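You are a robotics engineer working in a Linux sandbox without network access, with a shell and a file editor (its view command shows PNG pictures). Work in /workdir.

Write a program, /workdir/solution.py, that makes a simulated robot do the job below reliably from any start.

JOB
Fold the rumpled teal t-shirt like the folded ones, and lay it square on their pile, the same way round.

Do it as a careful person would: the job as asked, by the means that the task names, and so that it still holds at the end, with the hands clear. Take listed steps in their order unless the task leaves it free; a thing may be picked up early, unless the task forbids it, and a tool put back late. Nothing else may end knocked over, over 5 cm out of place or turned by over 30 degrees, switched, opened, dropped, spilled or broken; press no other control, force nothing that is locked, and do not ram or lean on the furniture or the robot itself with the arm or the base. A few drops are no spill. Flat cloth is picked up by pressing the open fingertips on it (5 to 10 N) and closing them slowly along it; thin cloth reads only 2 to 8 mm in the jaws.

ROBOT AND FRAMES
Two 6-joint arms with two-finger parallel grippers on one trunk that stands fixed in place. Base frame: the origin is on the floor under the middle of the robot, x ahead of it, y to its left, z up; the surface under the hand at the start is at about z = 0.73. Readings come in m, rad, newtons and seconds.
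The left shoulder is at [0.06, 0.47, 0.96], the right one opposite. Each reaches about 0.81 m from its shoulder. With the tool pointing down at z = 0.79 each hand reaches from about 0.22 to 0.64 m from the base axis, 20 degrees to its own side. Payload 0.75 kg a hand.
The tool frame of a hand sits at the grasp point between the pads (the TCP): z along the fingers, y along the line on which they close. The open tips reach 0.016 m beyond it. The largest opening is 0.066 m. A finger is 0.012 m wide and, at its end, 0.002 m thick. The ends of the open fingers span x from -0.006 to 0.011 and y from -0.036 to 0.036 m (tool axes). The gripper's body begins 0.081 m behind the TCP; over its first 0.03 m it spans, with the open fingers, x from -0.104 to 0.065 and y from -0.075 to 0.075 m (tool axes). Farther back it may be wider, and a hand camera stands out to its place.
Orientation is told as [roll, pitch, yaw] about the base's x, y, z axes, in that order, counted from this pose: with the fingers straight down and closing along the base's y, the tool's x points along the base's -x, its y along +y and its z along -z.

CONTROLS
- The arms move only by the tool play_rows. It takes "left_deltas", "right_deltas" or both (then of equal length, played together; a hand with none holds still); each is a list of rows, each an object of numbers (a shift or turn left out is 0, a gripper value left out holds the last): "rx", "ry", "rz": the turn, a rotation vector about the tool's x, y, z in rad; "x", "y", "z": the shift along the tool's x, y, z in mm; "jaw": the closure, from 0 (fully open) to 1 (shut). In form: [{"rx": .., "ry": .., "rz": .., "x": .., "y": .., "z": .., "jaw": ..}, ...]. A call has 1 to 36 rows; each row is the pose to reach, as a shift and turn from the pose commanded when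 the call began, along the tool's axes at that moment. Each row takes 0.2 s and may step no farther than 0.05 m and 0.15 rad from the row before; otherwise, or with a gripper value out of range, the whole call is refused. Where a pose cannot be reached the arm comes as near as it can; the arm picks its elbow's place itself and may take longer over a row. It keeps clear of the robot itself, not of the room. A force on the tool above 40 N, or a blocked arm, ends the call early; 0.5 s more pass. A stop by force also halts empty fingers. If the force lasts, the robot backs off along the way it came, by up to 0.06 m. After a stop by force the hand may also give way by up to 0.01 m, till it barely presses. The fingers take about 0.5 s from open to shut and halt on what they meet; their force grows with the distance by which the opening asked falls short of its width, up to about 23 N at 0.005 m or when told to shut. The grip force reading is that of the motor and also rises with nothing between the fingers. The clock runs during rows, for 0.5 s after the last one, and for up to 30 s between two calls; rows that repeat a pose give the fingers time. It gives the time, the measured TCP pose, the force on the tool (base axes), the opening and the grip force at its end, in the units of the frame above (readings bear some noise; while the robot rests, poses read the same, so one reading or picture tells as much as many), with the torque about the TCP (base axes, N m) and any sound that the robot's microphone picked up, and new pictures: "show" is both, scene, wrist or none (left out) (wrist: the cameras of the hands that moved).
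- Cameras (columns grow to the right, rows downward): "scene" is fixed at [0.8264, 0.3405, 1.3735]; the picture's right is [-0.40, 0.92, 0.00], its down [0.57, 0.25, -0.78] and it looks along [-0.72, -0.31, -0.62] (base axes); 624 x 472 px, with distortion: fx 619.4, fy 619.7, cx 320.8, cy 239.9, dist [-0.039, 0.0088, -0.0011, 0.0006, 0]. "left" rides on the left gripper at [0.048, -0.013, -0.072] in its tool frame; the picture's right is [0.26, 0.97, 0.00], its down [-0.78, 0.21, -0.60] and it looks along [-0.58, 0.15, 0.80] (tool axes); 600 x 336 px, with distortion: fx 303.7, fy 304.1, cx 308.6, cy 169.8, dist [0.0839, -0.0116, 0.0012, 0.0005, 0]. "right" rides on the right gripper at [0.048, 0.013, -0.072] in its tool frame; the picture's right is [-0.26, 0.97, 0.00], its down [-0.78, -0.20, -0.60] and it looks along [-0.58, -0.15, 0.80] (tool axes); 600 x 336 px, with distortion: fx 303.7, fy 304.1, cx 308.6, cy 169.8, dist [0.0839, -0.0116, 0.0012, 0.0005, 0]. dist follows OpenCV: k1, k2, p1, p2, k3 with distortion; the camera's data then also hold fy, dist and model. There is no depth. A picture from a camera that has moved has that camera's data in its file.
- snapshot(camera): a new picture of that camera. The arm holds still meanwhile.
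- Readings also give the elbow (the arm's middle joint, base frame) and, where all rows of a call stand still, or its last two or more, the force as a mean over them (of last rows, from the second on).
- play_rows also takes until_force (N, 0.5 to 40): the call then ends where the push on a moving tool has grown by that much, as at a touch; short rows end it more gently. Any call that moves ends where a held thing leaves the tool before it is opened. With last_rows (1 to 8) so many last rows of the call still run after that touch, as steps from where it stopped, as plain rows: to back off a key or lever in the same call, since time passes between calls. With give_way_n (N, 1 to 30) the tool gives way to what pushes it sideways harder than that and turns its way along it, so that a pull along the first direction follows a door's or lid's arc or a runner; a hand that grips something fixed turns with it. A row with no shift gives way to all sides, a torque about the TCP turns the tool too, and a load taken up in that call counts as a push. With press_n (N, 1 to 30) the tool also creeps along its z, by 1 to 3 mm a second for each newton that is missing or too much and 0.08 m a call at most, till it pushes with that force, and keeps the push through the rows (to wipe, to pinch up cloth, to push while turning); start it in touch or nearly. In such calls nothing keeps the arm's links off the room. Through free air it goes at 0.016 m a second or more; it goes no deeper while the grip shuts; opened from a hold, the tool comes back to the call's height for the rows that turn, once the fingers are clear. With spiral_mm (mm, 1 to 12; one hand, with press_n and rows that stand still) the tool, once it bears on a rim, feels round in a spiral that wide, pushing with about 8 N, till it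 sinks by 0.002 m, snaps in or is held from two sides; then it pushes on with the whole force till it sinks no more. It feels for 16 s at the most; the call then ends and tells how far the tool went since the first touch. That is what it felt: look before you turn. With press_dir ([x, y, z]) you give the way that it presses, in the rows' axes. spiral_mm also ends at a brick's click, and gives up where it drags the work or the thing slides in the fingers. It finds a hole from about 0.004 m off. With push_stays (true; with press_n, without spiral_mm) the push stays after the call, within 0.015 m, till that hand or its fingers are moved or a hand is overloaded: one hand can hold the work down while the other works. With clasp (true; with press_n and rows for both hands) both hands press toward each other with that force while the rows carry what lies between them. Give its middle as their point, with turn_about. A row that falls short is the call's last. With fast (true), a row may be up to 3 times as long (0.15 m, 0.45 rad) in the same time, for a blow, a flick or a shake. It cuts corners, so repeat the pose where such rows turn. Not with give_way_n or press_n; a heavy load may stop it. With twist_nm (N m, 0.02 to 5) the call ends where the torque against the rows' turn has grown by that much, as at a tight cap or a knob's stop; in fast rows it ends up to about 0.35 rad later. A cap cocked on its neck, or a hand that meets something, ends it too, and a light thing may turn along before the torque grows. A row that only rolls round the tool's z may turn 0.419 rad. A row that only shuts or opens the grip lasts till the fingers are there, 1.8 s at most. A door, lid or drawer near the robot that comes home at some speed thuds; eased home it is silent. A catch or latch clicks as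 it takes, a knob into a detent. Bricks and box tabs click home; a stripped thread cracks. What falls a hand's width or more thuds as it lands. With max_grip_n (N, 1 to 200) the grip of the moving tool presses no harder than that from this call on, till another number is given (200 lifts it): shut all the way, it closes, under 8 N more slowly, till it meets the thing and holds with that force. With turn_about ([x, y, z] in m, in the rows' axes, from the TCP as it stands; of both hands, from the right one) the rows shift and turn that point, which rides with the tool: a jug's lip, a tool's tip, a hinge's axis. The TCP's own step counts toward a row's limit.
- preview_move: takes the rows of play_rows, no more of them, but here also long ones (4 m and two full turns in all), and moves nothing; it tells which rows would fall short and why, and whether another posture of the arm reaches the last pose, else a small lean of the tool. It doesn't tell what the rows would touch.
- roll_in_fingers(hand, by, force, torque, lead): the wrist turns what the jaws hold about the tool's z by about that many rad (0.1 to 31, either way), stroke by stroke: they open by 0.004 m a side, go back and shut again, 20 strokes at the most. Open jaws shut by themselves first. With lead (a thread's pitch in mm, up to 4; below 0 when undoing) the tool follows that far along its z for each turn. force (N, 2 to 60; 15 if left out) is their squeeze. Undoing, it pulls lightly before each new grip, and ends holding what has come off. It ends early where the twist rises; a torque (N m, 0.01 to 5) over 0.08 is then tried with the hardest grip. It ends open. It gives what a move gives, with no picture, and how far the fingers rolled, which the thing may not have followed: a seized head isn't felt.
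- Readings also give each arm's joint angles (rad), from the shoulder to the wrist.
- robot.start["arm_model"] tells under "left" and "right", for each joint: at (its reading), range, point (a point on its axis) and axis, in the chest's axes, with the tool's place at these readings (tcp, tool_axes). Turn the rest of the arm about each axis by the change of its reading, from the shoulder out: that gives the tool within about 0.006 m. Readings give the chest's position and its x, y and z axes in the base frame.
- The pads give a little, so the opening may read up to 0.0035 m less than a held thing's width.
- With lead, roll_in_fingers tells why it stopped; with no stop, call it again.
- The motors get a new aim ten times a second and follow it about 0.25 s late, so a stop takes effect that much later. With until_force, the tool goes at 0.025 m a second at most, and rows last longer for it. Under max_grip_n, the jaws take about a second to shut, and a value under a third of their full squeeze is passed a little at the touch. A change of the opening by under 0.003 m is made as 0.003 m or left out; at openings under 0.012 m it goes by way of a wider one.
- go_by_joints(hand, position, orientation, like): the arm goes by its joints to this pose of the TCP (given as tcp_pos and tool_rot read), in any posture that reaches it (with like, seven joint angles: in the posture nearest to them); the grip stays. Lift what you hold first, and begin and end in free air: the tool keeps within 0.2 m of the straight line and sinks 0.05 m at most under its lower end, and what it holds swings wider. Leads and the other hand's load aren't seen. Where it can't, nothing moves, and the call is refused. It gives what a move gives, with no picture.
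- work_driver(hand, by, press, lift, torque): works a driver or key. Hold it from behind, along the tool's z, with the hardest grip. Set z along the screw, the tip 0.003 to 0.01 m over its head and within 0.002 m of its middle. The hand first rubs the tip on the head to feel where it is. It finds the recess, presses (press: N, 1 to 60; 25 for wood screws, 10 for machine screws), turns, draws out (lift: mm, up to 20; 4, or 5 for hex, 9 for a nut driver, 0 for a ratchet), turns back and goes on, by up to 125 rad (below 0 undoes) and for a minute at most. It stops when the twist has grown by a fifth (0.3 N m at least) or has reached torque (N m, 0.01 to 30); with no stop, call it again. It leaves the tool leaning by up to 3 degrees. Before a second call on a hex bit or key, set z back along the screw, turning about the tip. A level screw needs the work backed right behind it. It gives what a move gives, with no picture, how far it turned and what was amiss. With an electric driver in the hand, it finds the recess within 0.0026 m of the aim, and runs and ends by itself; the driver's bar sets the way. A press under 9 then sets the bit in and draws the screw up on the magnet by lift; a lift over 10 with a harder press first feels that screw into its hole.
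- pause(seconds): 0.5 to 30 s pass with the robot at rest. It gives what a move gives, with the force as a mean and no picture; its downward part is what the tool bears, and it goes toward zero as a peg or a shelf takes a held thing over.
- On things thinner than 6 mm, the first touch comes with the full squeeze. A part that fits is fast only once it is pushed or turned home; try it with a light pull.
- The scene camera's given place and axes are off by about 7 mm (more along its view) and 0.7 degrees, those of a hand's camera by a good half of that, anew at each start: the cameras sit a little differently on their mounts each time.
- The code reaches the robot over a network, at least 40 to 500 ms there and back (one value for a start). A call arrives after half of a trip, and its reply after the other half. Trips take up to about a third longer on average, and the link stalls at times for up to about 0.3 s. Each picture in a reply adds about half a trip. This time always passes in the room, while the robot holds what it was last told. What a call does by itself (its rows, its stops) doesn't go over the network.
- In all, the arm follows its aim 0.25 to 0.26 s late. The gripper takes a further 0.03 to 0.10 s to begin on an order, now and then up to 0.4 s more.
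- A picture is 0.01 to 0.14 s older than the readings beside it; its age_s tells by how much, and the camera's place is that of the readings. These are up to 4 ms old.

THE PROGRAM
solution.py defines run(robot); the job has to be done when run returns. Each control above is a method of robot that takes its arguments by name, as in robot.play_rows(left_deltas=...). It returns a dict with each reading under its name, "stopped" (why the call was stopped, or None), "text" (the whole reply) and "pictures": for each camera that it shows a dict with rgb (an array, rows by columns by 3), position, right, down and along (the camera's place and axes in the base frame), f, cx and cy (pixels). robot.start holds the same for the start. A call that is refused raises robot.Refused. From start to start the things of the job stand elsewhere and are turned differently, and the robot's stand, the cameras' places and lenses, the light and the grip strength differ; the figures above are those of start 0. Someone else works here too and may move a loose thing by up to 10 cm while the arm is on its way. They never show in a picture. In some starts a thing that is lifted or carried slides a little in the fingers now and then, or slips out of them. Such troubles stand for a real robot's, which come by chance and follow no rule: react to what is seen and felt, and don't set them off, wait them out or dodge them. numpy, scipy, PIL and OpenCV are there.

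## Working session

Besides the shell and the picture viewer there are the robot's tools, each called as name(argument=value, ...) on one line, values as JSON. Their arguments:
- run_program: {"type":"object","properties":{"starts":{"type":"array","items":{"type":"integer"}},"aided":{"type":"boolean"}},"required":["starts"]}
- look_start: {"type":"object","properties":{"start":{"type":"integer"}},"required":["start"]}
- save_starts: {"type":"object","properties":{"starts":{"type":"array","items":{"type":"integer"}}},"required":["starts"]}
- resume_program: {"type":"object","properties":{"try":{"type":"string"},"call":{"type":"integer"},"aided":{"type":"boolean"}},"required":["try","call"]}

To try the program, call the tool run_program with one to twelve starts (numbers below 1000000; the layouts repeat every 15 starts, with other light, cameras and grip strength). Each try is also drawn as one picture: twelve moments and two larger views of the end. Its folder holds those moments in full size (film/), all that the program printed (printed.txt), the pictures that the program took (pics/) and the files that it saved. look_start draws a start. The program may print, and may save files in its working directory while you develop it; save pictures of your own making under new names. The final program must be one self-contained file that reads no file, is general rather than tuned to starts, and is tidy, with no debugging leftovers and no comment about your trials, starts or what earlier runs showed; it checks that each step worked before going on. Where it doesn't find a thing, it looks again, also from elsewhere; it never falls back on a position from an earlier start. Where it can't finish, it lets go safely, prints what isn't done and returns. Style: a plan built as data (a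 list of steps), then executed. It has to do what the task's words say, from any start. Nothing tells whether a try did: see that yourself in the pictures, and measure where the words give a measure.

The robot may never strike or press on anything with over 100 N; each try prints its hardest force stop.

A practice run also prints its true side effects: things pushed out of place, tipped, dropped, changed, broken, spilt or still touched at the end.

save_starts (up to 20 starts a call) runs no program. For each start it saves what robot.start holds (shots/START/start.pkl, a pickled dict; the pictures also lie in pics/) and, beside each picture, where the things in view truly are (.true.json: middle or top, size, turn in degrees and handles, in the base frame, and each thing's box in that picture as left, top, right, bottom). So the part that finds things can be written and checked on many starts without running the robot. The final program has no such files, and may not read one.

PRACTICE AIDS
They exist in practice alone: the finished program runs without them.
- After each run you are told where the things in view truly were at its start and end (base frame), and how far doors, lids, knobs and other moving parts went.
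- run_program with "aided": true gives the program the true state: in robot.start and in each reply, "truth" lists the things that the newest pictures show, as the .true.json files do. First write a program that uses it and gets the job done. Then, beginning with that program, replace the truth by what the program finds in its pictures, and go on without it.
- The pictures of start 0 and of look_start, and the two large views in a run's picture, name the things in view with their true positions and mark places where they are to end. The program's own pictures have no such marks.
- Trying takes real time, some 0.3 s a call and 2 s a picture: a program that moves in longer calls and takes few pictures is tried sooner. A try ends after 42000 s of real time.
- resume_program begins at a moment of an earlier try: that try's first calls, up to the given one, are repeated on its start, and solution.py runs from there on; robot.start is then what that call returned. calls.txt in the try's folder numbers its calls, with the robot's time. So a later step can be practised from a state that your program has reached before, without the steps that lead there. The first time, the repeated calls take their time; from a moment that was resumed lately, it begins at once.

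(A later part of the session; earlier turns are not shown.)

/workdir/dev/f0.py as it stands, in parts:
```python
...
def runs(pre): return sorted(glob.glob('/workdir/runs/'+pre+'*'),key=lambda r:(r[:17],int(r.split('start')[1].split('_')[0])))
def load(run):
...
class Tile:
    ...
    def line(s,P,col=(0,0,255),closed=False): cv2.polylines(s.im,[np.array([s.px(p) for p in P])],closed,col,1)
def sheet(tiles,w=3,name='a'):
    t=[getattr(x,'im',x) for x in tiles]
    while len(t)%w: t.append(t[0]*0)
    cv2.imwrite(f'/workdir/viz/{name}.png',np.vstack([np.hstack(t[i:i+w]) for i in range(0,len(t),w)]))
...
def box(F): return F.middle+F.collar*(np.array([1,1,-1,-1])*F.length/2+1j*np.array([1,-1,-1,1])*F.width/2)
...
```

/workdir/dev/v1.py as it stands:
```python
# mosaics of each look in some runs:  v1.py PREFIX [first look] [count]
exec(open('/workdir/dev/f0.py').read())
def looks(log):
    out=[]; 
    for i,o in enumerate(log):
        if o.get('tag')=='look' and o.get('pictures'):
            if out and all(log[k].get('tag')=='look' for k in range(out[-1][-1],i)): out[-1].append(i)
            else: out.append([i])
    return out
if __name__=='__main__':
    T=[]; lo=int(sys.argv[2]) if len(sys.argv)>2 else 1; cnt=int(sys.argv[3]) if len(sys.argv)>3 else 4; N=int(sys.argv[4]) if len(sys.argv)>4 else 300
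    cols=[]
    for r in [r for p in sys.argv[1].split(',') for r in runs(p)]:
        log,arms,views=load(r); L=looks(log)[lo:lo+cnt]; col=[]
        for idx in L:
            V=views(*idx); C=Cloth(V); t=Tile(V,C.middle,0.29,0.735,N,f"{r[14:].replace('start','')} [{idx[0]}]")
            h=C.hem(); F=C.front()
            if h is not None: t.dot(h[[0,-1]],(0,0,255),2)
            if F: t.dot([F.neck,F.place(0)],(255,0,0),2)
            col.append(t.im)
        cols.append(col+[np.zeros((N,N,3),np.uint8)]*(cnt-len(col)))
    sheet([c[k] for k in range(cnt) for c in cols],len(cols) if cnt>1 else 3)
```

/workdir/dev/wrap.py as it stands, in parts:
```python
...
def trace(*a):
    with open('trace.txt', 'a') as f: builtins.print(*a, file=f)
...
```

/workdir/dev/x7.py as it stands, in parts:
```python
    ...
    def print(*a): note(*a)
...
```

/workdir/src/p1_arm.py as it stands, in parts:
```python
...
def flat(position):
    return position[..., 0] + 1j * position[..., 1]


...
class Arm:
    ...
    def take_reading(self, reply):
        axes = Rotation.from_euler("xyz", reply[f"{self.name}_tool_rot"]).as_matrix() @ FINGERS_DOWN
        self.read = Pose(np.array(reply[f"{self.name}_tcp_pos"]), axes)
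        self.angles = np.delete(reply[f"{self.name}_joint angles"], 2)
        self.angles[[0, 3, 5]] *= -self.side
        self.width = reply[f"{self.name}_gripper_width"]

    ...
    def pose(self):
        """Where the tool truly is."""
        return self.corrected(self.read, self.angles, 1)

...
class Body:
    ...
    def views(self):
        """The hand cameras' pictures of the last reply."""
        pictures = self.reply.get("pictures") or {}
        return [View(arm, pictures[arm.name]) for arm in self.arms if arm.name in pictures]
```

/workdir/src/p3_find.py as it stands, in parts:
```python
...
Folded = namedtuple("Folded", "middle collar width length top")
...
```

View /workdir/runs/029_start115/film.png

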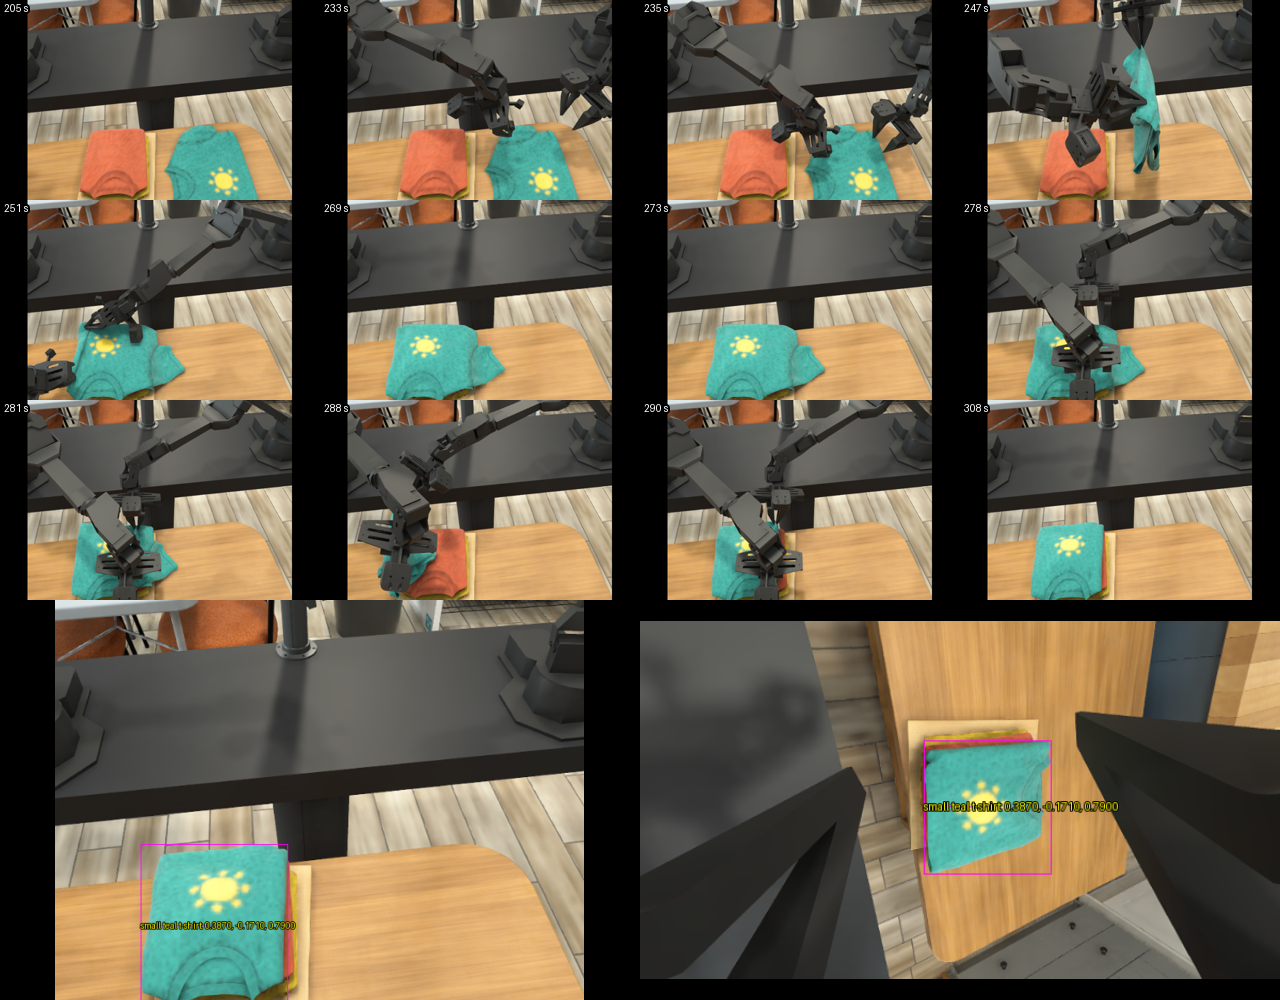

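```bash
cd /workdir; cat runs/029_start115/trace.txt | cut -c1-260; cat dev/v10.py dev/v9.py dev/f0.py
```

```text
[1] look n=7 t=209.2 real=19 l:[0.48 0.14 1.15] e=[-7.209  2.924  8.185] F=[-16.3, 7.4, -8.4] w=0.0658 r:[ 0.48 -0.14  1.15] e=[-7.171  0.66   1.102] F=[-15.7, -7.7, -8.2] w=0.066 right left
[2] look n=6 t=211.5 real=31 l:[0.4 0.3 1.2] e=[ 0.583 -0.737 -1.907] F=[16.3, -4.0, 9.8] w=0.0658 r:[ 0.4 -0.3  1.2] e=[ 1.672  5.234 -3.686] F=[13.2, 3.7, 6.5] w=0.066 right left
[3] look n=5 t=213.6 real=39 l:[0.28 0.29 1.2 ] e=[-0.991  1.707 -0.059] F=[10.6, -0.6, 7.3] w=0.0658 r:[ 0.28 -0.29  1.2 ] e=[-0.211  1.332 -1.009] F=[9.0, 1.2, 7.6] w=0.066 right left
##   [3] 1min A 0.077 hem half L 0.240 hw 0.160 0.170 bow 0.003 emb -0.000 over -0.002
[4] pile n=5 t=216.8 real=49 r:[ 0.294 -0.196  1.134] e=[-2.248  5.146 -0.747] F=[8.7, 4.3, 5.0] w=0.066 right
[5] pile n=13 t=220.4 real=70 r:[ 0.508 -0.282  1.104] e=[-5.266  1.695  3.105] F=[-13.4, -1.8, -7.6] w=0.066 right
[6] pile n=6 t=222.7 real=81 r:[ 0.354 -0.386  1.048] e=[-2.236  5.429  1.475] F=[8.8, -0.4, 4.4] w=0.066 right
##     pile (0.394-0.154j) -5 b[0.401, -0.147]-98 o[0.396, -0.153]-96
## ready False
##     cost 6.0 [0.4 +0.13j 0.38-0.25j] [ 87. 174.]
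[7] stack n=21 t=232.8 real=128 l:[0.399 0.214 0.888] e=[ 0.598 -0.553 10.704] F=[1.9, -0.7, 5.0] w=0.0538 r:[0.393 0.04  0.888] e=[-0.97   4.427  2.32 ] F=[-13.6, -19.2, -2.9] w=0.054 scene
[8] stack n=4 t=234.6 real=136 l:[0.399 0.214 0.783] e=[ 2.696 -3.02  10.853] F=[3.0, -1.2, 4.8] w=0.0538 r:[0.393 0.04  0.783] e=[0.116 5.374 7.339] F=[3.4, 4.3, 3.9] w=0.054 scene right left
[9] stack n=5 t=241.7 real=304 l:[0.394 0.218 0.74 ] e=[  6.53  -11.024  21.707] F=[-1.3, -2.8, 18.2] w=0.0068 r:[0.389 0.034 0.74 ] e=[ 5.095 10.569 17.894] F=[-2.5, -2.0, 9.7] w=0.0059 scene
##     grip [0.0068, 0.0059]
[10] stack n=21 t=246.9 real=428 l:[0.31  0.034 1.092] e=[-1.855  2.389  5.118] F=[-4.3, 18.1, -8.7] w=0.0037 r:[0.49  0.005 1.084] e=[-7.01   4.812  0.082] F=[-17.8, -10.7, -4.0] w=0.0058 scene
[11] stack n=16 t=251.1 real=553 l:[ 0.29  -0.229  0.814] e=[5.967 1.536 4.585] F=[-6.2, 14.9, 8.4] w=0.0035 r:[ 0.466 -0.266  0.819] e=[-3.152  6.592 -1.417] F=[8.8, 3.6, 0.0] w=0.0058 scene
##     held [0.0035, 0.0058]
[12] stack n=6 t=253.4 real=612 l:[ 0.288 -0.244  0.954] e=[ -0.617   0.111 -32.963] F=[-0.4, 1.3, -5.9] w=0.0305 r:[ 0.465 -0.281  0.959] e=[ -4.728   4.409 -12.279] F=[-2.2, 0.1, -6.2] w=0.0298 scene
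[13] look n=16 t=257.6 real=621 l:[0.28 0.29 1.2 ] e=[ 1.079 -1.912  0.997] F=[9.6, -3.2, 7.0] w=0.0305
[14] look n=8 t=260.1 real=627 r:[ 0.237 -0.275  1.109] e=[-0.532  1.108 -0.197] F=[8.2, 0.5, 5.2] w=0.066 right
[15] look n=17 t=264.5 real=639 r:[ 0.498 -0.366  1.148] e=[-7.497  0.886  2.096] F=[-11.4, 1.2, -6.7] w=0.066 right
[16] look n=15 t=268.7 real=650 r:[0.176 0.004 1.147] e=[-4.508  2.253  2.152] F=[0.6, -10.1, -5.0] w=0.066 right
##   [16] 11min A 0.049 pkg 0.215x0.267 out 0.009 off (-0.009+0.01j) 1.61
## loose 1
##     cost 4.5 [0.39-0.1j  0.39-0.09j] [174. 174.]
[17] tuck n=12 t=272.6 real=660 r:[ 0.28 -0.29  1.2 ] e=[ 0.293  2.824 -0.564] F=[9.0, 3.3, 6.1] w=0.066 scene
[18] tuck n=14 t=276.4 real=669 l:[ 0.303 -0.087  0.941] e=[-0.805  0.262  2.656] F=[-7.8, 24.0, -3.0] w=0.0526 r:[ 0.472 -0.105  0.94 ] e=[-2.247  0.338  4.42 ] F=[-14.1, -14.2, -3.6] w=0.054 scene
[19] tuck n=4 t=278.2 real=676 l:[ 0.303 -0.088  0.836] e=[-0.663 -1.916 10.73 ] F=[0.8, -5.2, 4.0] w=0.0526 r:[ 0.472 -0.105  0.835] e=[0.519 3.323 9.126] F=[4.1, 3.2, 3.4] w=0.054 scene right left
[20] tuck n=5 t=281.2 real=777 l:[ 0.301 -0.082  0.793] e=[ 3.049 -4.867 17.307] F=[-5.8, 13.5, 9.0] w=0.0038 r:[ 0.467 -0.109  0.792] e=[ 3.388  7.577 16.664] F=[10.7, 8.6, 10.6] w=0.005 scene
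[21] tuck n=5 t=284.3 real=1033 l:[ 0.3   -0.08   0.789] e=[ 2.476 -7.79  20.702] F=[2.8, -11.0, 14.5] w=0.0047 scene
##     grip [0.0047, 0.005]
[22] tuck n=11 t=287.8 real=1187 l:[ 0.286 -0.212  0.943] e=[3.279 2.104 3.613] F=[-3.0, 12.2, 0.7] w=0.0038 r:[ 0.463 -0.233  0.947] e=[ -2.606   5.463 -12.786] F=[15.5, 14.0, -0.1] w=0.0048 scene
[23] tuck n=7 t=290.2 real=1292 l:[ 0.299 -0.082  0.82 ] e=[ 2.136 -4.376  9.985] F=[2.4, -4.0, 2.6] w=0.0037 r:[ 0.476 -0.101  0.821] e=[-2.026  0.406  3.663] F=[-16.9, -14.9, 1.8] w=0.0048 scene
##     held [0.0037, 0.0048]
[24] tuck n=6 t=292.8 real=1381 l:[ 0.3   -0.067  0.96 ] e=[ -1.486   0.381 -17.764] F=[-0.5, 3.2, -7.1] w=0.0298 r:[ 0.478 -0.086  0.961] e=[ -1.771   0.616 -17.826] F=[7.3, 5.7, -3.0] w=0.0298 scene
[25] look n=13 t=296.6 real=1399 l:[0.28 0.29 1.2 ] e=[-2.403 -1.438  0.934] F=[10.5, -3.5, 5.9] w=0.0298
[26] look n=11 t=299.6 real=1419 r:[ 0.314 -0.211  1.231] e=[ 0.289  2.358 -2.98 ] F=[9.1, 5.2, 9.2] w=0.0658 right
[27] look n=14 t=303.5 real=1443 r:[ 0.461 -0.357  1.095] e=[-5.567  3.474  6.979] F=[2.5, 0.5, 5.5] w=0.0658 right
[28] look n=17 t=308.0 real=1471 r:[0.176 0.004 1.147] e=[-5.492 -0.032 -1.958] F=[1.2, -13.5, -7.9] w=0.0658 right
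##   [28] 25min A 0.041 pkg 0.190x0.226 out 0.004 off (0.003-0.02j) 0.00
## stacked True
## [0.004-0.019j 0.004-0.02j  0.003-0.02j  0.003-0.019j]
## {'centre': [0.387, -0.171, 0.79], 'corners': [[0.277, -0.261, 0.779], [0.5, -0.26, 0.788], [0.511, -0.09, 0.795], [0.298, -0.065, 0.79]], 'top_z': 0.813, 'neck': [0.509, -0.173, 0.779]} b[0.401, -0.147]-98 o[0.396, -0.154]-96
# crops of scene pictures around the teal shirt: RUN:call+call,...  size  columns
exec(open('/workdir/dev/f0.py').read())
T=[]; N=int(sys.argv[2]); W=int(sys.argv[3]); H=int(sys.argv[4]) if len(sys.argv)>4 else 130
for spec in sys.argv[1].split(','):
    r,ks=spec.split(':'); r=runs(r)[0]; log=pickle.load(open(r+'/log.pkl','rb'))
    for i in map(int,ks.split('+')):
        im=log[i]['pictures']['scene']['rgb']; f=im.astype(int); m=(f[...,1]>f[...,0]+40)&(f[...,1]>f[...,2]-10)
        ys,xs=np.nonzero(m); cy,cx=(int(np.clip(np.median(v),H,n-H)) for v,n in ((ys,472),(xs,624)))
        im=cv2.resize(np.ascontiguousarray(im[cy-H:cy+H,cx-H:cx+H,::-1]),(N,N),interpolation=cv2.INTER_CUBIC); cv2.putText(im,f'{r[-3:]} {i}',(5,18),0,0.6,(255,255,255),2); T.append(im)
sheet(T,W)
# scene pictures (full frame) and look mosaics of several runs: RUN:first-last
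exec(open('/workdir/dev/v1.py').read().split("if __name__")[0])
T=[]; N=int(sys.argv[2]); W=int(sys.argv[3])
for spec in sys.argv[1].split(','):
    r,ks=spec.split(':'); r=runs(r)[0]; log,arms,views=load(r); L={idx[-1]:idx for idx in looks(log)}; a,b=map(int,ks.split('-'))
    for i in range(a,b+1):
        o=log[i]; P=o.get('pictures') or {}
        if 'scene' in P and min(o[h+'_tcp_pos'][2] for h in ('left','right'))<2:
            im=np.ascontiguousarray(P['scene']['rgb'][:,:472,::-1]); im=cv2.resize(im,(N,N),interpolation=cv2.INTER_AREA); cv2.putText(im,f'{r[-3:]} {i}',(5,18),0,0.6,(255,255,255),2); T.append(im)
        if i in L:
            V=views(*L[i]); z=0.8 if len(V)==3 else 0.745; C=Cloth(V,z); T.append(Tile(V,C.middle,0.2,z,N,f'[{i}]').im)
    while len(T)%W: T.append(T[0]*0)
sheet(T,W)
import sys,pickle,time,glob,os
exec(''.join(open(f).read() for f in sorted(glob.glob('/workdir/src/p*.py'))))
np.set_printoptions(precision=3,suppress=True,linewidth=170)
MEAN=[np.mean([pickle.load(open(f,'rb'))[k] for f in glob.glob('/workdir/dev/err_*.pkl')],0)*(np.arange(17)<11) for k in (0,1)]
def runs(pre): return sorted(glob.glob('/workdir/runs/'+pre+'*'),key=lambda r:(r[:17],int(r.split('start')[1].split('_')[0])))
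def load(run):
    log=pickle.load(open(run+'/log.pkl','rb')); arms=[Arm('left',1),Arm('right',-1)]
    f=f"/workdir/dev/err_{run.split('start')[1].split('_')[0]}.pkl"; E=pickle.load(open(f,'rb')) if os.path.exists(f) else MEAN
    for a,e in zip(arms,E): a.errors=e.copy()
    if os.path.exists(run+'/state.pkl'):
        S=pickle.load(open(run+'/state.pkl','rb'))
        for a,e,f in zip(arms,S['errors'],S['fingers']): a.errors=e; a.fingers=f
    def views(*idx):
        out=[]
        for i in idx:
            o=log[i]
            for a in arms:
                if a.name in (o.get('pictures') or {}):
                    j=i
                    while a.name+'_tcp_pos' not in log[j]: j-=1
                    a.take_reading(log[j]); v=View(a,o['pictures'][a.name]); v.r,v.g,v.b=np.moveaxis(v.rgb,-1,0); out.append(v)
        return out
    return log,arms,views
class Tile:
    def __init__(s,views,c,half,z=0.735,n=500,label=''):
        for v in views: v.r,v.g,v.b=np.moveaxis(v.rgb,-1,0)
        s.g=Grid(c-half*(1+1j),c+half*(1+1j),2*half/n); s.n=n
        s.im=np.ascontiguousarray(np.stack(mosaic(views,s.g,z,'b','g','r')[:3],-1)[:n,:n][::-1,::-1].astype(np.uint8)); s.text(label)
    def text(s,t,row=0): cv2.putText(s.im,t,(5,18+18*row),0,0.55,(255,255,255),2)
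    def px(s,p): i=(p-s.g.low)/s.g.cell; return (int(round(s.n-1-i.imag)),int(round(s.n-1-i.real)))
    def dot(s,p,col=(0,0,255),r=3):
        for q in np.atleast_1d(p): cv2.circle(s.im,s.px(q),r,col,-1)
    def line(s,P,col=(0,0,255),closed=False): cv2.polylines(s.im,[np.array([s.px(p) for p in P])],closed,col,1)
def sheet(tiles,w=3,name='a'):
    t=[getattr(x,'im',x) for x in tiles]
    while len(t)%w: t.append(t[0]*0)
    cv2.imwrite(f'/workdir/viz/{name}.png',np.vstack([np.hstack(t[i:i+w]) for i in range(0,len(t),w)]))
def teal(o):
    t=[t for t in o.get('truth',[]) if 'teal' in t['name']]; return t[0] if t else None
def box(F): return F.middle+F.collar*(np.array([1,1,-1,-1])*F.length/2+1j*np.array([1,-1,-1,1])*F.width/2)
def state(run): return pickle.load(open(run+'/state.pkl','rb'))
```

```bash
cd /workdir; cat > dev/h1.py <<'E'
# looks on the pile, in the pile's frame: RUN:call,...
exec(open('/workdir/dev/v1.py').read().split("if __name__")[0])
T=[]; N=int(sys.argv[2]); W=int(sys.argv[3])
for spec in sys.argv[1].split(','):
    r,ks=spec.split(':'); r=runs(r)[0]; log,arms,views=load(r); L={idx[-1]:idx for idx in looks(log)}
    for i in map(int,ks.split('+')):
        V=views(*L[i]); tr={x['name']:x for o in log[:i+1] for x in o.get('truth',[])}; o=tr['folded orange t-shirt']
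        P=Folded(complex(*o['centre'][:2]),1j*np.exp(1j*np.radians(o['yaw'])),0.189,0.229,0.78)
        t=Tile(V,P.middle,0.17,0.795,N,f'{r[-3:]} [{i}]'); t.line(box(P),(0,0,255),True)
        t.line([complex(*c[:2]) for c in tr['small teal t-shirt']['corners']],(255,255,255),True); T.append(t)
        if len(sys.argv)>4:
            for v in V[-3:]: T.append(cv2.resize(np.ascontiguousarray(v.rgb[:,132:468,::-1]),(N,N),interpolation=cv2.INTER_CUBIC))
sheet(T,W)
E
python dev/h1.py 029:16+28 420 4 raw
```

```text
(no output)
```

View /workdir/viz/a.png

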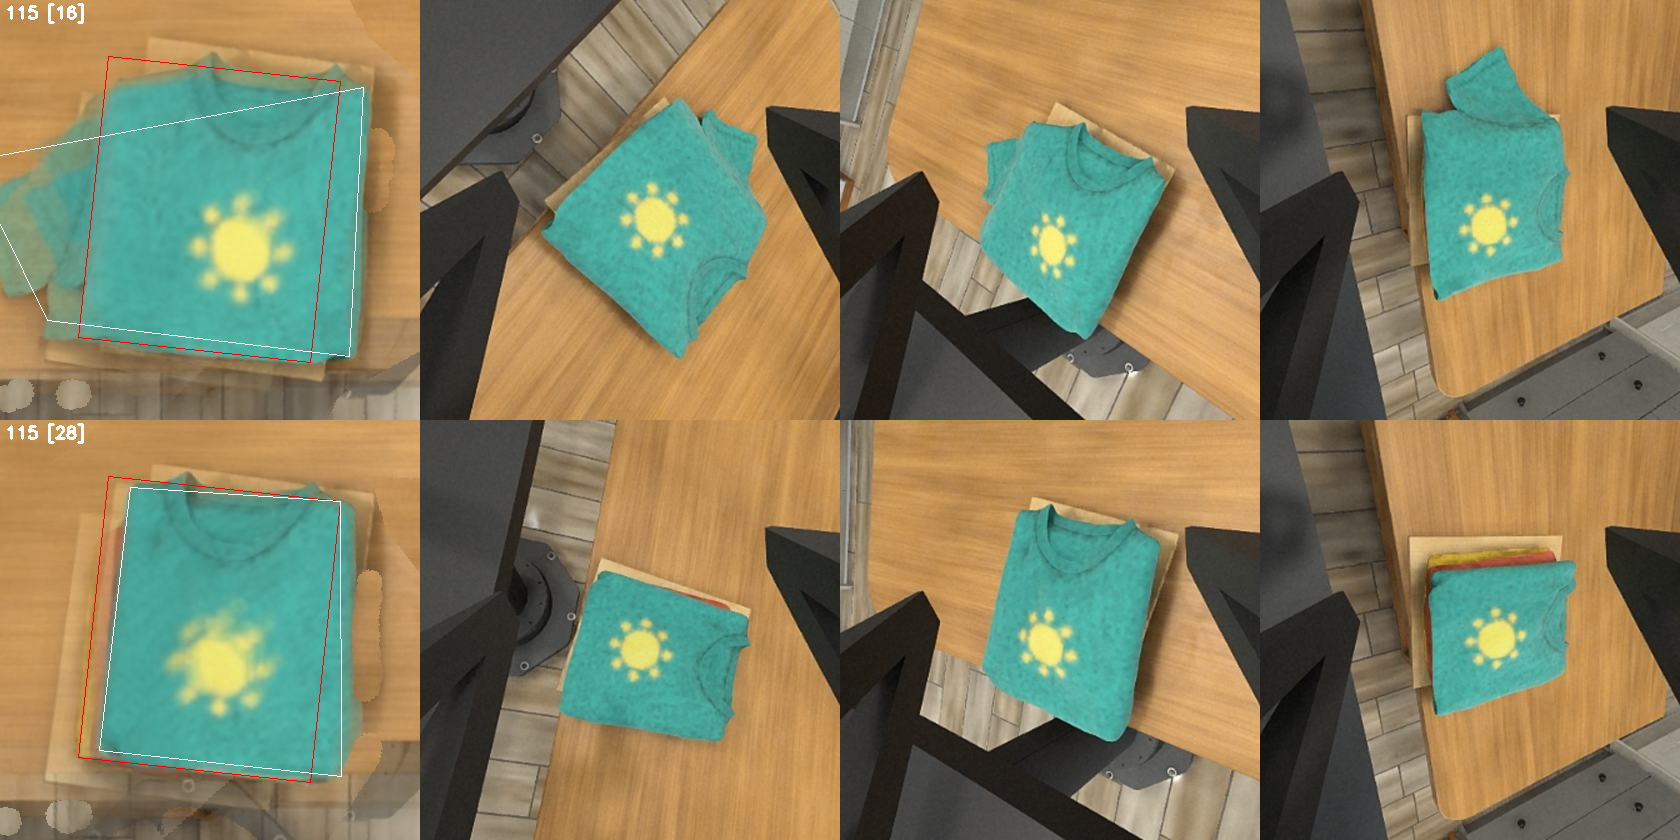

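```bash
cd /workdir; time python dev/g5.py 105 109 112 2>&1 | cut -c1-330
```

```text
105 (0.77-0.24j) [(np.complex128(0.52+0.02j), (-1, 1), 1), (np.complex128(0.49+0.02j), (-1, 1), 1), (np.complex128(0.48+0.05j), (-1, 1), 1), (np.complex128(0.53+0.07j), (-1, 1), 1), (np.complex128(0.46+0.02j), (-1, 1), 1), (np.complex128(0.52+0.09j), (-1, 1), 1), (np.complex128(0.45+0j), (-1, 1), 1), (np.complex128(0.52-0.01j), 
   (0.35+0.08j) 114 cramp 5 onward 24 halve 9 (0.48-0.05j) {(-1, 1): 4}
   (0.29+0.24j) -6 cramp 11 onward 82 halve 1 (0.51-0.05j) {(-1, 1): 17}
   (0.35+0.11j) 84 cramp 11 onward 43 halve 78 (0.47-0.07j) {(-1, 1): 16}
   (0.39+0.08j) 144 cramp 9 onward 164 halve 0 (0.51-0.02j) {(-1, 1): 4}
109 (0.8-0.36j) [(np.complex128(0.49+0.02j), (-1, 1), 1), (np.complex128(0.46-0.01j), (-1, 1), 1), (np.complex128(0.45-0.02j), (-1, 1), 2), (np.complex128(0.47-0.04j), (-1, 1), 2), (np.complex128(0.42-0.05j), (-1, 1), 2), (np.complex128(0.52+0.02j), (-1, 1), 4), (np.complex128(0.49-0.04j), (-1, 1), 8), (np.complex128(0.51-0.02j)
   (0.37+0.01j) 132 cramp 11 onward 57 halve 0 (0.48-0.08j) {(-1, 1): 29}
   (0.45+0.04j) 96 cramp 7 onward 71 halve 1 (0.41-0.12j) {(-1, 1): 20}
   (0.42+0.25j) -66 cramp 4 onward 170 halve 24 (0.4-0.08j) {(-1, 1): 11, (-1, -1): 99}
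   (0.42+0.06j) 66 cramp 7 onward 77 halve 120 (0.41-0.12j) {(-1, 1): 20}
112 (0.77-0.38j) [(np.complex128(0.49+0.02j), (-1, 1), 1), (np.complex128(0.49-0.01j), (-1, 1), 2), (np.complex128(0.48-0.02j), (-1, 1), 2), (np.complex128(0.45-0.02j), (-1, 1), 2), (np.complex128(0.42-0.08j), (-1, 1), 4), (np.complex128(0.46-0.07j), (-1, 1), 6), (np.complex128(0.41-0.04j), (-1, 1), 7), (np.complex128(0.41-0.1j)
   (0.39+0.03j) 132 cramp 12 onward 65 halve 0 (0.44-0.12j) {(-1, 1): 29}
   (0.45+0.04j) 96 cramp 9 onward 69 halve 2 (0.41-0.13j) {(-1, 1): 17}
   (0.43+0.25j) -72 cramp 7 onward 156 halve 30 (0.38-0.1j) {(-1, 1): 12}
   (0.42+0.06j) 66 cramp 11 onward 84 halve 120 (0.41-0.13j) {(-1, 1): 17}
real	1m27.707s
user	1m10.778s
sys	0m10.225s
```

View /workdir/viz/a.png

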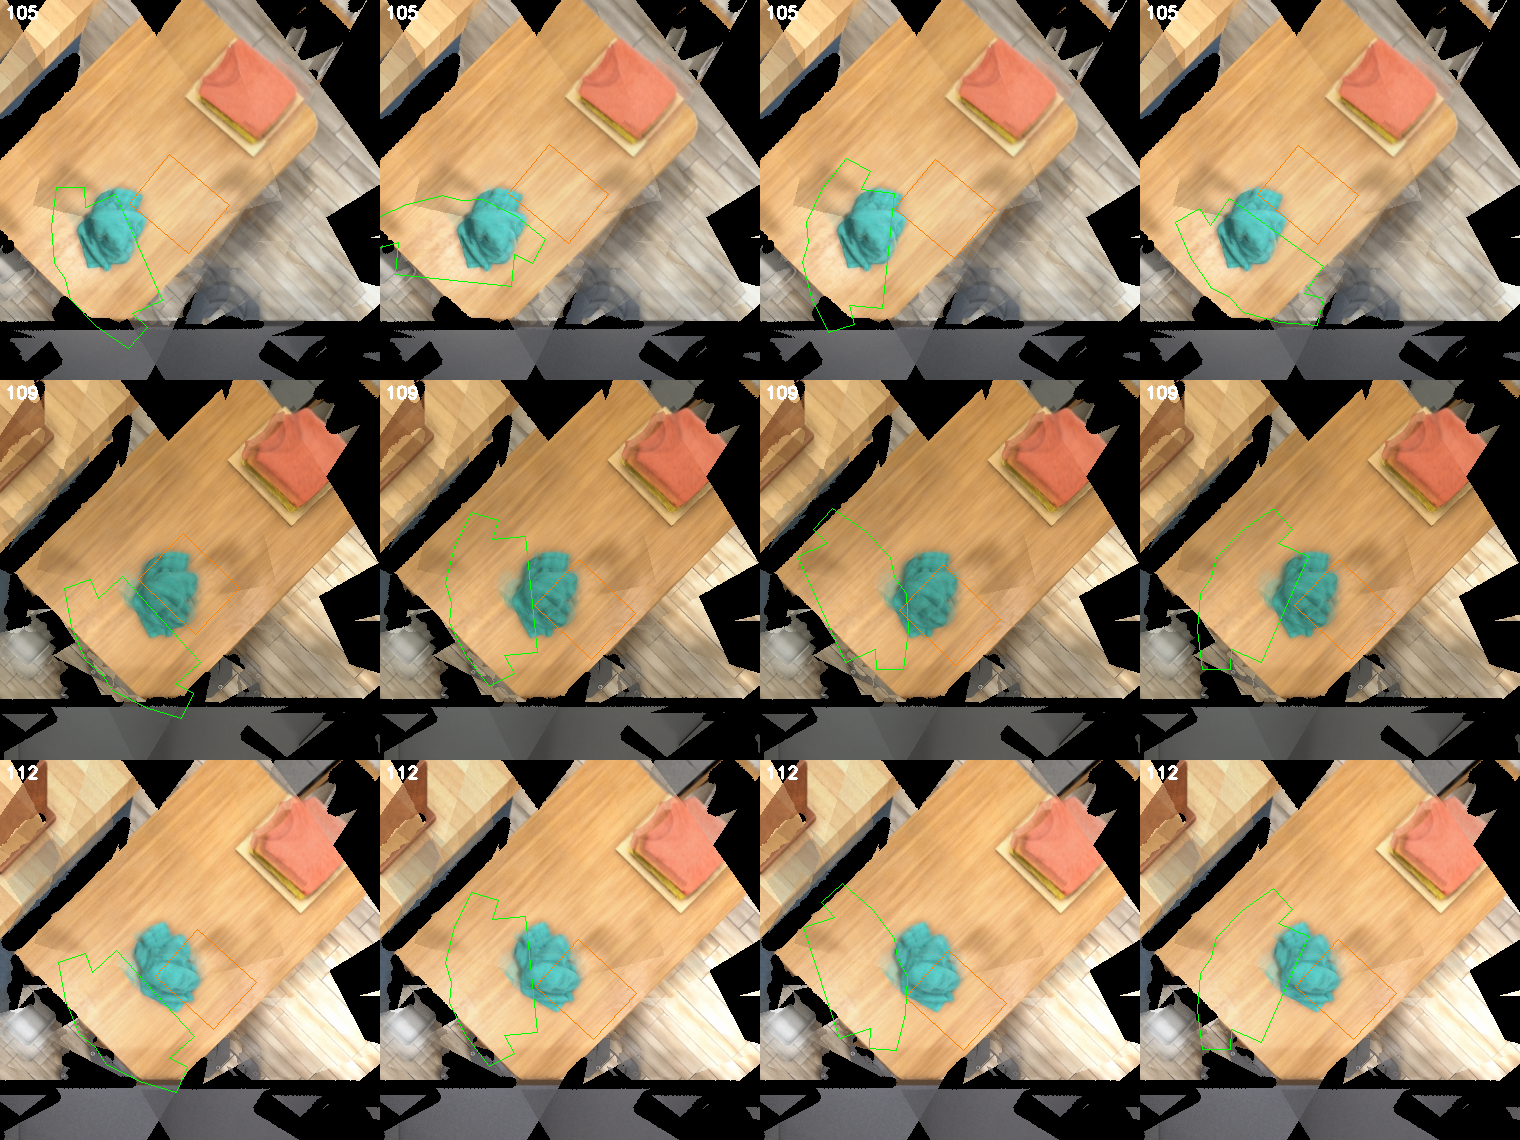

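```bash
cd /workdir; grep -l "pile (" runs/*/notes.txt | wc -l; grep -h -c "return_pile\|slide" runs/02*/trace.txt | head -0; grep -n "return\|pile" runs/023_start115/trace.txt | sed -n 1,200p | cut -c1-200 | tail -62; grep "pile (" runs/023_start106/notes.txt runs/023_start105/notes.txt runs/020*/notes.txt | cut -c1-140
```

```text
9
50:[33] pile n=6 t=115.2 real=1212 r:[ 0.375 -0.457  1.135] e=[-2.239  0.298  3.622] F=[2.3, -1.3, 5.9] w=0.0658 right
51:[34] pile n=14 t=119.0 real=1220 r:[ 0.492 -0.603  1.062] e=[-4.302  1.445 -3.72 ] F=[-10.0, 6.8, -2.6] w=0.0658 right
52:[35] pile n=27 t=125.4 real=1234 r:[ 0.372 -0.261  1.031] e=[-1.093 -1.107  1.543] F=[-10.9, -11.0, -5.3] w=0.0658 right
53:##     pile (0.476-0.413j) -3 b[0.484, -0.407]-94 o[0.479, -0.411]-93
54:[36] draw_pile n=5 t=127.9 real=1241 r:[ 0.437 -0.278  0.884] e=[1.436 2.796 7.824] F=[0.2, 0.4, 4.0] w=0.0
55:[37] draw_pile n=11 t=130.9 real=1247 r:[ 0.436 -0.3    0.762] e=[3.212 6.202 6.978] F=[3.9, 3.6, 4.1] w=0.0
56:[38] draw_pile n=2 t=132.1 real=1251 r:[ 0.436 -0.308  0.754] e=[1.175 7.293 6.648] F=[4.9, 8.5, 11.6] w=0.0
57:[39] draw_pile n=11 t=135.1 real=1262 r:[ 0.405 -0.207  0.754] e=[10.374 -6.38   7.345] F=[-6.9, -14.5, 14.4] w=0.0
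58:[40] draw_pile n=8 t=137.5 real=1267 r:[ 0.414 -0.175  0.934] e=[ 1.397 -1.12  -2.548] F=[7.1, 6.8, 3.5] w=0.0
59:[41] pile n=13 t=141.0 real=1274 r:[ 0.346 -0.37   1.134] e=[ 1.088 -1.808 -7.802] F=[8.8, -0.5, 5.6] w=0.0659 right
60:[42] pile n=13 t=144.6 real=1282 r:[ 0.56  -0.455  1.104] e=[-3.577  0.076 -5.492] F=[-14.9, 2.5, -6.7] w=0.0659 right
61:[43] pile n=29 t=151.4 real=1295 r:[ 0.258 -0.212  1.017] e=[  1.914   2.779 -11.052] F=[5.8, 12.2, 0.1] w=0.0659 right
62:##     pile (0.449-0.335j) -6 b[0.456, -0.329]-98 o[0.45, -0.334]-96
63:[44] draw_pile n=9 t=154.6 real=1301 r:[ 0.424 -0.196  0.884] e=[-1.437  0.272  0.488] F=[-12.8, -10.6, -0.2] w=0.0
64:[45] draw_pile n=11 t=157.6 real=1307 r:[ 0.422 -0.219  0.762] e=[1.993 5.982 0.569] F=[4.2, 4.0, 1.9] w=0.0
65:[46] draw_pile n=2 t=158.8 real=1309 r:[ 0.421 -0.226  0.754] e=[1.212 7.625 0.242] F=[9.5, 12.0, 8.9] w=0.0
66:[47] draw_pile n=11 t=161.7 real=1318 r:[ 0.382 -0.123  0.754] e=[13.155 -5.008  1.25 ] F=[-8.2, -16.8, 14.3] w=0.0
67:[48] draw_pile n=8 t=164.2 real=1324 r:[ 0.398 -0.089  0.934] e=[ 2.23  -1.471 -8.114] F=[-14.4, -19.3, -2.3] w=0.0
68:[49] pile n=14 t=167.8 real=1331 r:[ 0.317 -0.287  1.134] e=[  0.711  -0.579 -14.623] F=[8.9, 3.3, 6.0] w=0.066 right
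69:[50] pile n=13 t=171.5 real=1338 r:[ 0.532 -0.372  1.104] e=[ -4.588  -0.706 -10.709] F=[-12.8, 0.1, -5.2] w=0.066 right
70:[51] pile n=13 t=175.1 real=1346 r:[ 0.278 -0.025  1.128] e=[ -1.623  -3.354 -11.678] F=[-4.1, -16.3, -10.6] w=0.066 right
71:##     pile (0.418-0.248j) -7 b[0.426, -0.242]-99 o[0.421, -0.247]-97
72:[52] draw_pile n=10 t=178.6 real=1352 r:[ 0.41  -0.114  0.886] e=[ 1.389  1.192 -6.082] F=[-4.1, -5.9, 1.0] w=0.0
73:[53] draw_pile n=11 t=181.6 real=1358 r:[ 0.407 -0.136  0.764] e=[ 1.943  3.221 -6.994] F=[2.7, 5.8, 2.6] w=0.0
74:[54] draw_pile n=2 t=182.8 real=1362 r:[ 0.406 -0.144  0.756] e=[ 2.054  8.248 -6.781] F=[5.9, 14.6, 5.0] w=0.0
75:[55] draw_pile n=12 t=186.1 real=1375 r:[ 0.367 -0.034  0.756] e=[15.678 -3.354 -6.25 ] F=[-0.1, -7.7, 14.1] w=0.0
76:[56] draw_pile n=8 t=188.6 real=1381 r:[0.386 0.004 0.937] e=[  0.484  -0.932 -18.495] F=[-8.5, -17.5, -1.2] w=0.0
77:[57] pile n=13 t=192.1 real=1389 r:[ 0.287 -0.193  1.134] e=[  1.318   0.697 -23.65 ] F=[7.7, 6.4, 5.9] w=0.066 right
78:[58] pile n=13 t=195.7 real=1397 r:[ 0.502 -0.278  1.104] e=[ -2.472  -1.4   -20.022] F=[-11.6, -2.0, -6.7] w=0.066 right
79:[59] pile n=6 t=197.9 real=1403 r:[ 0.349 -0.382  1.048] e=[  0.84    1.75  -21.635] F=[8.1, -0.6, 3.4] w=0.066 right
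80:##     pile (0.395-0.152j) -7 b[0.401, -0.147]-98 o[0.396, -0.153]-96
102:[75] pile n=13 t=254.1 real=2011 r:[ 0.39  -0.224  1.163] e=[ -3.028  -3.622 -20.633] F=[-8.0, -3.8, -6.6] w=0.066 right
103:[76] pile n=8 t=256.7 real=2018 r:[ 0.578 -0.263  1.005] e=[ -2.655   0.47  -20.536] F=[-19.5, -1.9, -3.2] w=0.066 right
104:[77] pile n=25 t=262.8 real=2033 r:[ 0.222 -0.097  1.111] e=[  2.562   3.487 -31.512] F=[3.0, 6.3, -0.3] w=0.066 right
105:##     pile (0.397-0.152j) -7 b[0.401, -0.147]-98 o[0.396, -0.153]-95
106:[78] return_pile n=11 t=266.3 real=2041 r:[0.365 0.013 0.879] e=[  3.4    -2.459 -19.298] F=[-3.0, -9.5, 2.2] w=0.0
107:[79] return_pile n=11 t=269.3 real=2048 r:[ 0.363 -0.009  0.757] e=[  1.287   1.74  -21.572] F=[4.8, 21.1, 1.3] w=0.0
108:[80] return_pile n=2 t=270.5 real=2051 r:[ 0.362 -0.016  0.749] e=[ -0.346   4.548 -21.545] F=[4.0, 21.5, 1.1] w=0.0
109:[81] return_pile n=14 t=274.1 real=2097 r:[ 0.391 -0.176  0.749] e=[  2.252  18.312 -22.059] F=[0.3, 16.5, 8.4] w=0.0
110:[82] return_pile n=8 t=276.5 real=2128 r:[ 0.398 -0.115  0.929] e=[  2.109   0.382 -25.408] F=[1.5, 2.2, 4.2] w=0.0
111:[83] pile n=18 t=281.0 real=2139 r:[ 0.429 -0.351  1.162] e=[  2.458  -2.377 -36.539] F=[10.2, 0.4, 6.6] w=0.066 right
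112:[84] pile n=10 t=284.0 real=2147 r:[ 0.349 -0.463  1.005] e=[  2.569   1.884 -33.544] F=[8.6, -2.2, 2.4] w=0.066 right
113:[85] pile n=35 t=292.1 real=2165 r:[ 0.253 -0.209  1.062] e=[  0.392  -2.433 -34.097] F=[-5.8, -11.9, -5.9] w=0.066 right
114:##     pile (0.394-0.286j) 0 b[0.402, -0.28]-89 o[0.397, -0.286]-87
115:[86] return_pile n=6 t=294.5 real=2170 r:[ 0.319 -0.121  0.876] e=[  0.494  -0.93  -31.908] F=[-7.0, -10.2, 1.2] w=0.0
116:[87] return_pile n=11 t=297.5 real=2177 r:[ 0.319 -0.144  0.754] e=[  3.31    4.527 -29.377] F=[2.3, 5.5, 1.7] w=0.0
117:[88] return_pile n=2 t=298.7 real=2181 r:[ 0.319 -0.151  0.746] e=[  2.011   9.639 -28.732] F=[6.5, 15.5, 7.5] w=0.0
118:[89] return_pile n=10 t=301.5 real=2204 r:[ 0.372 -0.235  0.746] e=[ -5.755  19.972 -29.193] F=[2.5, 16.1, 6.5] w=0.0
119:[90] return_pile n=8 t=303.9 real=2231 r:[ 0.363 -0.175  0.926] e=[  3.14    0.421 -27.587] F=[4.3, 3.0, 4.8] w=0.0
120:[91] pile n=14 t=307.6 real=2240 r:[ 0.332 -0.391  1.134] e=[  3.409  -2.531 -36.355] F=[9.9, -0.6, 4.3] w=0.066 right
121:[92] pile n=13 t=311.2 real=2248 r:[ 0.546 -0.475  1.104] e=[ -2.063  -0.07  -34.818] F=[-6.1, 0.6, -1.9] w=0.066 right
122:[93] pile n=29 t=318.0 real=2263 r:[ 0.245 -0.233  1.017] e=[  2.116   3.014 -39.037] F=[4.3, 12.3, -0.1] w=0.066 right
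123:##     pile (0.421-0.338j) 6 b[0.428, -0.335]-83 o[0.422, -0.339]-81
124:[94] return_pile n=7 t=320.8 real=2269 r:[ 0.335 -0.181  0.876] e=[ -0.315  -0.048 -31.334] F=[-9.0, -8.9, 1.5] w=0.0
125:[95] return_pile n=11 t=323.8 real=2276 r:[ 0.338 -0.203  0.754] e=[  3.526   6.178 -28.739] F=[2.6, 3.8, 3.8] w=0.0
126:[96] return_pile n=2 t=325.0 real=2278 r:[ 0.339 -0.211  0.746] e=[  2.21    6.963 -28.656] F=[3.3, 9.5, 9.0] w=0.0
127:[97] return_pile n=11 t=328.0 real=2301 r:[ 0.41  -0.299  0.746] e=[  1.138   6.37  -27.896] F=[-5.0, -2.1, 3.3] w=0.0
128:[98] return_pile n=8 t=330.4 real=2318 r:[ 0.403 -0.254  0.927] e=[  4.245   2.145 -24.243] F=[3.1, 3.2, 4.6] w=0.0
129:[99] pile n=15 t=334.3 real=2327 r:[ 0.372 -0.451  1.134] e=[  4.478  -4.382 -35.939] F=[9.6, -2.2, 2.8] w=0.066 right
130:[100] pile n=14 t=338.1 real=2334 r:[ 0.49  -0.595  1.062] e=[ -1.7     2.247 -34.428] F=[-7.2, 5.8, -1.4] w=0.066 right
131:[101] pile n=27 t=344.5 real=2348 r:[ 0.369 -0.253  1.032] e=[  0.127  -0.393 -29.784] F=[-10.7, -11.2, -5.4] w=0.066 right
132:##     pile (0.46-0.406j) 11 b[0.47, -0.403]-79 o[0.463, -0.406]-77
runs/023_start106/notes.txt:    pile (0.421-0.362j) -1 b[0.426, -0.357]-92 o[0.421, -0.362]-91
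runs/023_start106/notes.txt:    pile (0.403-0.258j) -3 b[0.408, -0.253]-94 o[0.403, -0.259]-93
runs/023_start106/notes.txt:    pile (0.384-0.146j) -3 b[0.389, -0.141]-94 o[0.384, -0.149]-93
runs/023_start106/notes.txt:    pile (0.383-0.146j) -4 b[0.389, -0.141]-94 o[0.384, -0.149]-92
runs/023_start106/notes.txt:    pile (0.384-0.261j) 2 b[0.389, -0.256]-88 o[0.385, -0.264]-86
runs/023_start106/notes.txt:    pile (0.407-0.351j) 0 b[0.413, -0.353]-90 o[0.407, -0.355]-88
```

```bash
cd /workdir; cat > dev/h2.py <<'E'
# slides of the board: fingertip in the board's frame before and after
exec(open('/workdir/dev/f0.py').read())
D=[]
for r in sorted(glob.glob('/workdir/runs/0[12]*')):
    if not os.path.exists(r+'/log.pkl') or not os.path.exists(r+'/trace.txt'): continue
    txt=open(r+'/trace.txt').read()
    if not any(k in txt for k in ('draw_pile n','return_pile n','slide')): continue
    log,arms,views=load(r)
    def board(i,step):
        while 0<=i<len(log):
            t=[t for t in log[i].get('truth',[]) if t['name']=='linen board']
            if t and log[i].get('pictures'): return complex(*t[0]['centre'][:2]),1j*np.exp(1j*np.radians(t[0]['yaw']))
            i+=step
    for i,o in enumerate(log):
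        if o['tag'] not in ('draw_pile','return_pile') or i+1>=len(log): continue
        for a in arms:
            g,g0,g1=(x.get('goal',{}).get(a.name) for x in (o,log[i-1],log[i+1]))
            if g is None or g0 is None or g[0][2]>0.77 or g0[0][2]>0.77 or np.linalg.norm((g[0]-g0[0])[:2])<0.025: continue
            tips=[]
            for x in (log[i-1],o):
                a.take_reading(x); p=a.pose(); e=np.array([(-0.006,0,0.016),(0.011,0,0.016)])@p.axes.T+p.position; tips.append(e[e[:,2].argmin()])
            b0,b1=board(i-1,-1),board(i+2,1)
            if not b1: continue
            l0,l1=(flat(tips[0])-b0[0])/b0[1],(flat(tips[1])-b1[0])/b1[1]
            print(r[-12:],i,o['tag'][:4],'tip',np.round(l0,3),np.round(l1,3),'z',np.round([t[2] for t in tips],3),'way',np.round((flat(tips[1])-flat(tips[0]))/b0[1],3),'board',np.round((b1[0]-b0[0])/b0[1],3),'%.1f'%np.degrees(np.angle(b1[1]/b0[1])),'lean',np.round(flat(p.axes[:,2])/b0[1],2),'x',np.round(flat(p.axes[:,0])/b0[1],2))
            D.append((o['tag'],l0,l1,(flat(tips[1])-b0[0])/b0[1],(b1[0]-b0[0])/b0[1],np.angle(b1[1]/b0[1])))
pickle.dump(D,open('/tmp/slides.pkl','wb'))
E
python dev/h2.py
```

```text
023_start106 50 draw tip (-0.033+0.093j) (-0.033+0.101j) z [0.738 0.738] way (-0.018+0.113j) board (-0.022+0.103j) -2.0 lean (0.16-0.4j) x (-0.97+0.09j)
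023_start106 58 draw tip (-0.031+0.096j) (-0.033+0.104j) z [0.737 0.738] way (-0.028+0.119j) board (-0.027+0.11j) 0.0 lean (0.35-0.37j) x (-0.77+0.4j)
023_start106 84 retu tip (-0.039+0.128j) (-0.007+0.119j) z [0.73  0.729] way (0.028-0.125j) board (0.008-0.115j) 6.0 lean (0.58-0.31j) x (-0.57+0.51j)
023_start106 92 retu tip (-0.043+0.131j) (-0.032+0.119j) z [0.73 0.73] way (0.036-0.108j) board (0.021-0.098j) -2.0 lean (0.13-0.38j) x (-0.97+0.16j)
023_start111 39 draw tip (-0.031+0.089j) (-0.031+0.093j) z [0.739 0.738] way (-0.016+0.123j) board (-0.021+0.117j) -3.0 lean (-0.1-0.41j) x (-0.97-0.16j)
023_start111 47 draw tip (-0.025+0.086j) (-0.024+0.09j) z [0.739 0.739] way (-0.025+0.122j) board (-0.027+0.118j) -1.0 lean (-0.08-0.42j) x (-0.96-0.21j)
023_start111 55 draw tip (-0.025+0.085j) (-0.024+0.09j) z [0.739 0.739] way (-0.021+0.129j) board (-0.022+0.123j) 0.0 lean (0.19-0.39j) x (-0.97+0.03j)
023_start115 39 draw tip (-0.053+0.092j) (-0.054+0.097j) z [0.738 0.738] way (-0.028+0.084j) board (-0.033+0.076j) -4.0 lean (-0.08-0.42j) x (-0.97-0.19j)
023_start115 47 draw tip (-0.046+0.093j) (-0.045+0.096j) z [0.738 0.739] way (-0.039+0.086j) board (-0.042+0.082j) -1.0 lean (-0.11-0.41j) x (-0.98-0.13j)
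023_start115 55 draw tip (-0.04+0.095j) (-0.04+0.099j) z [0.738 0.739] way (-0.041+0.092j) board (-0.04+0.09j) 1.0 lean (0.32-0.37j) x (-0.88+0.22j)
023_start115 81 retu tip (-0.057+0.126j) (-0.005+0.12j) z [0.73  0.729] way (0.053-0.14j) board (0.02-0.132j) 9.0 lean (0.59-0.28j) x (-0.66+0.38j)
023_start115 89 retu tip (-0.078+0.13j) (-0.047+0.117j) z [0.731 0.73 ] way (0.044-0.074j) board (0.025-0.055j) 6.0 lean (-0.13-0.38j) x (-0.97-0.12j)
023_start115 97 retu tip (-0.071+0.13j) (-0.038+0.108j) z [0.73  0.731] way (0.059-0.097j) board (0.033-0.073j) 4.0 lean (-0.12-0.4j) x (-0.97-0.14j)
```

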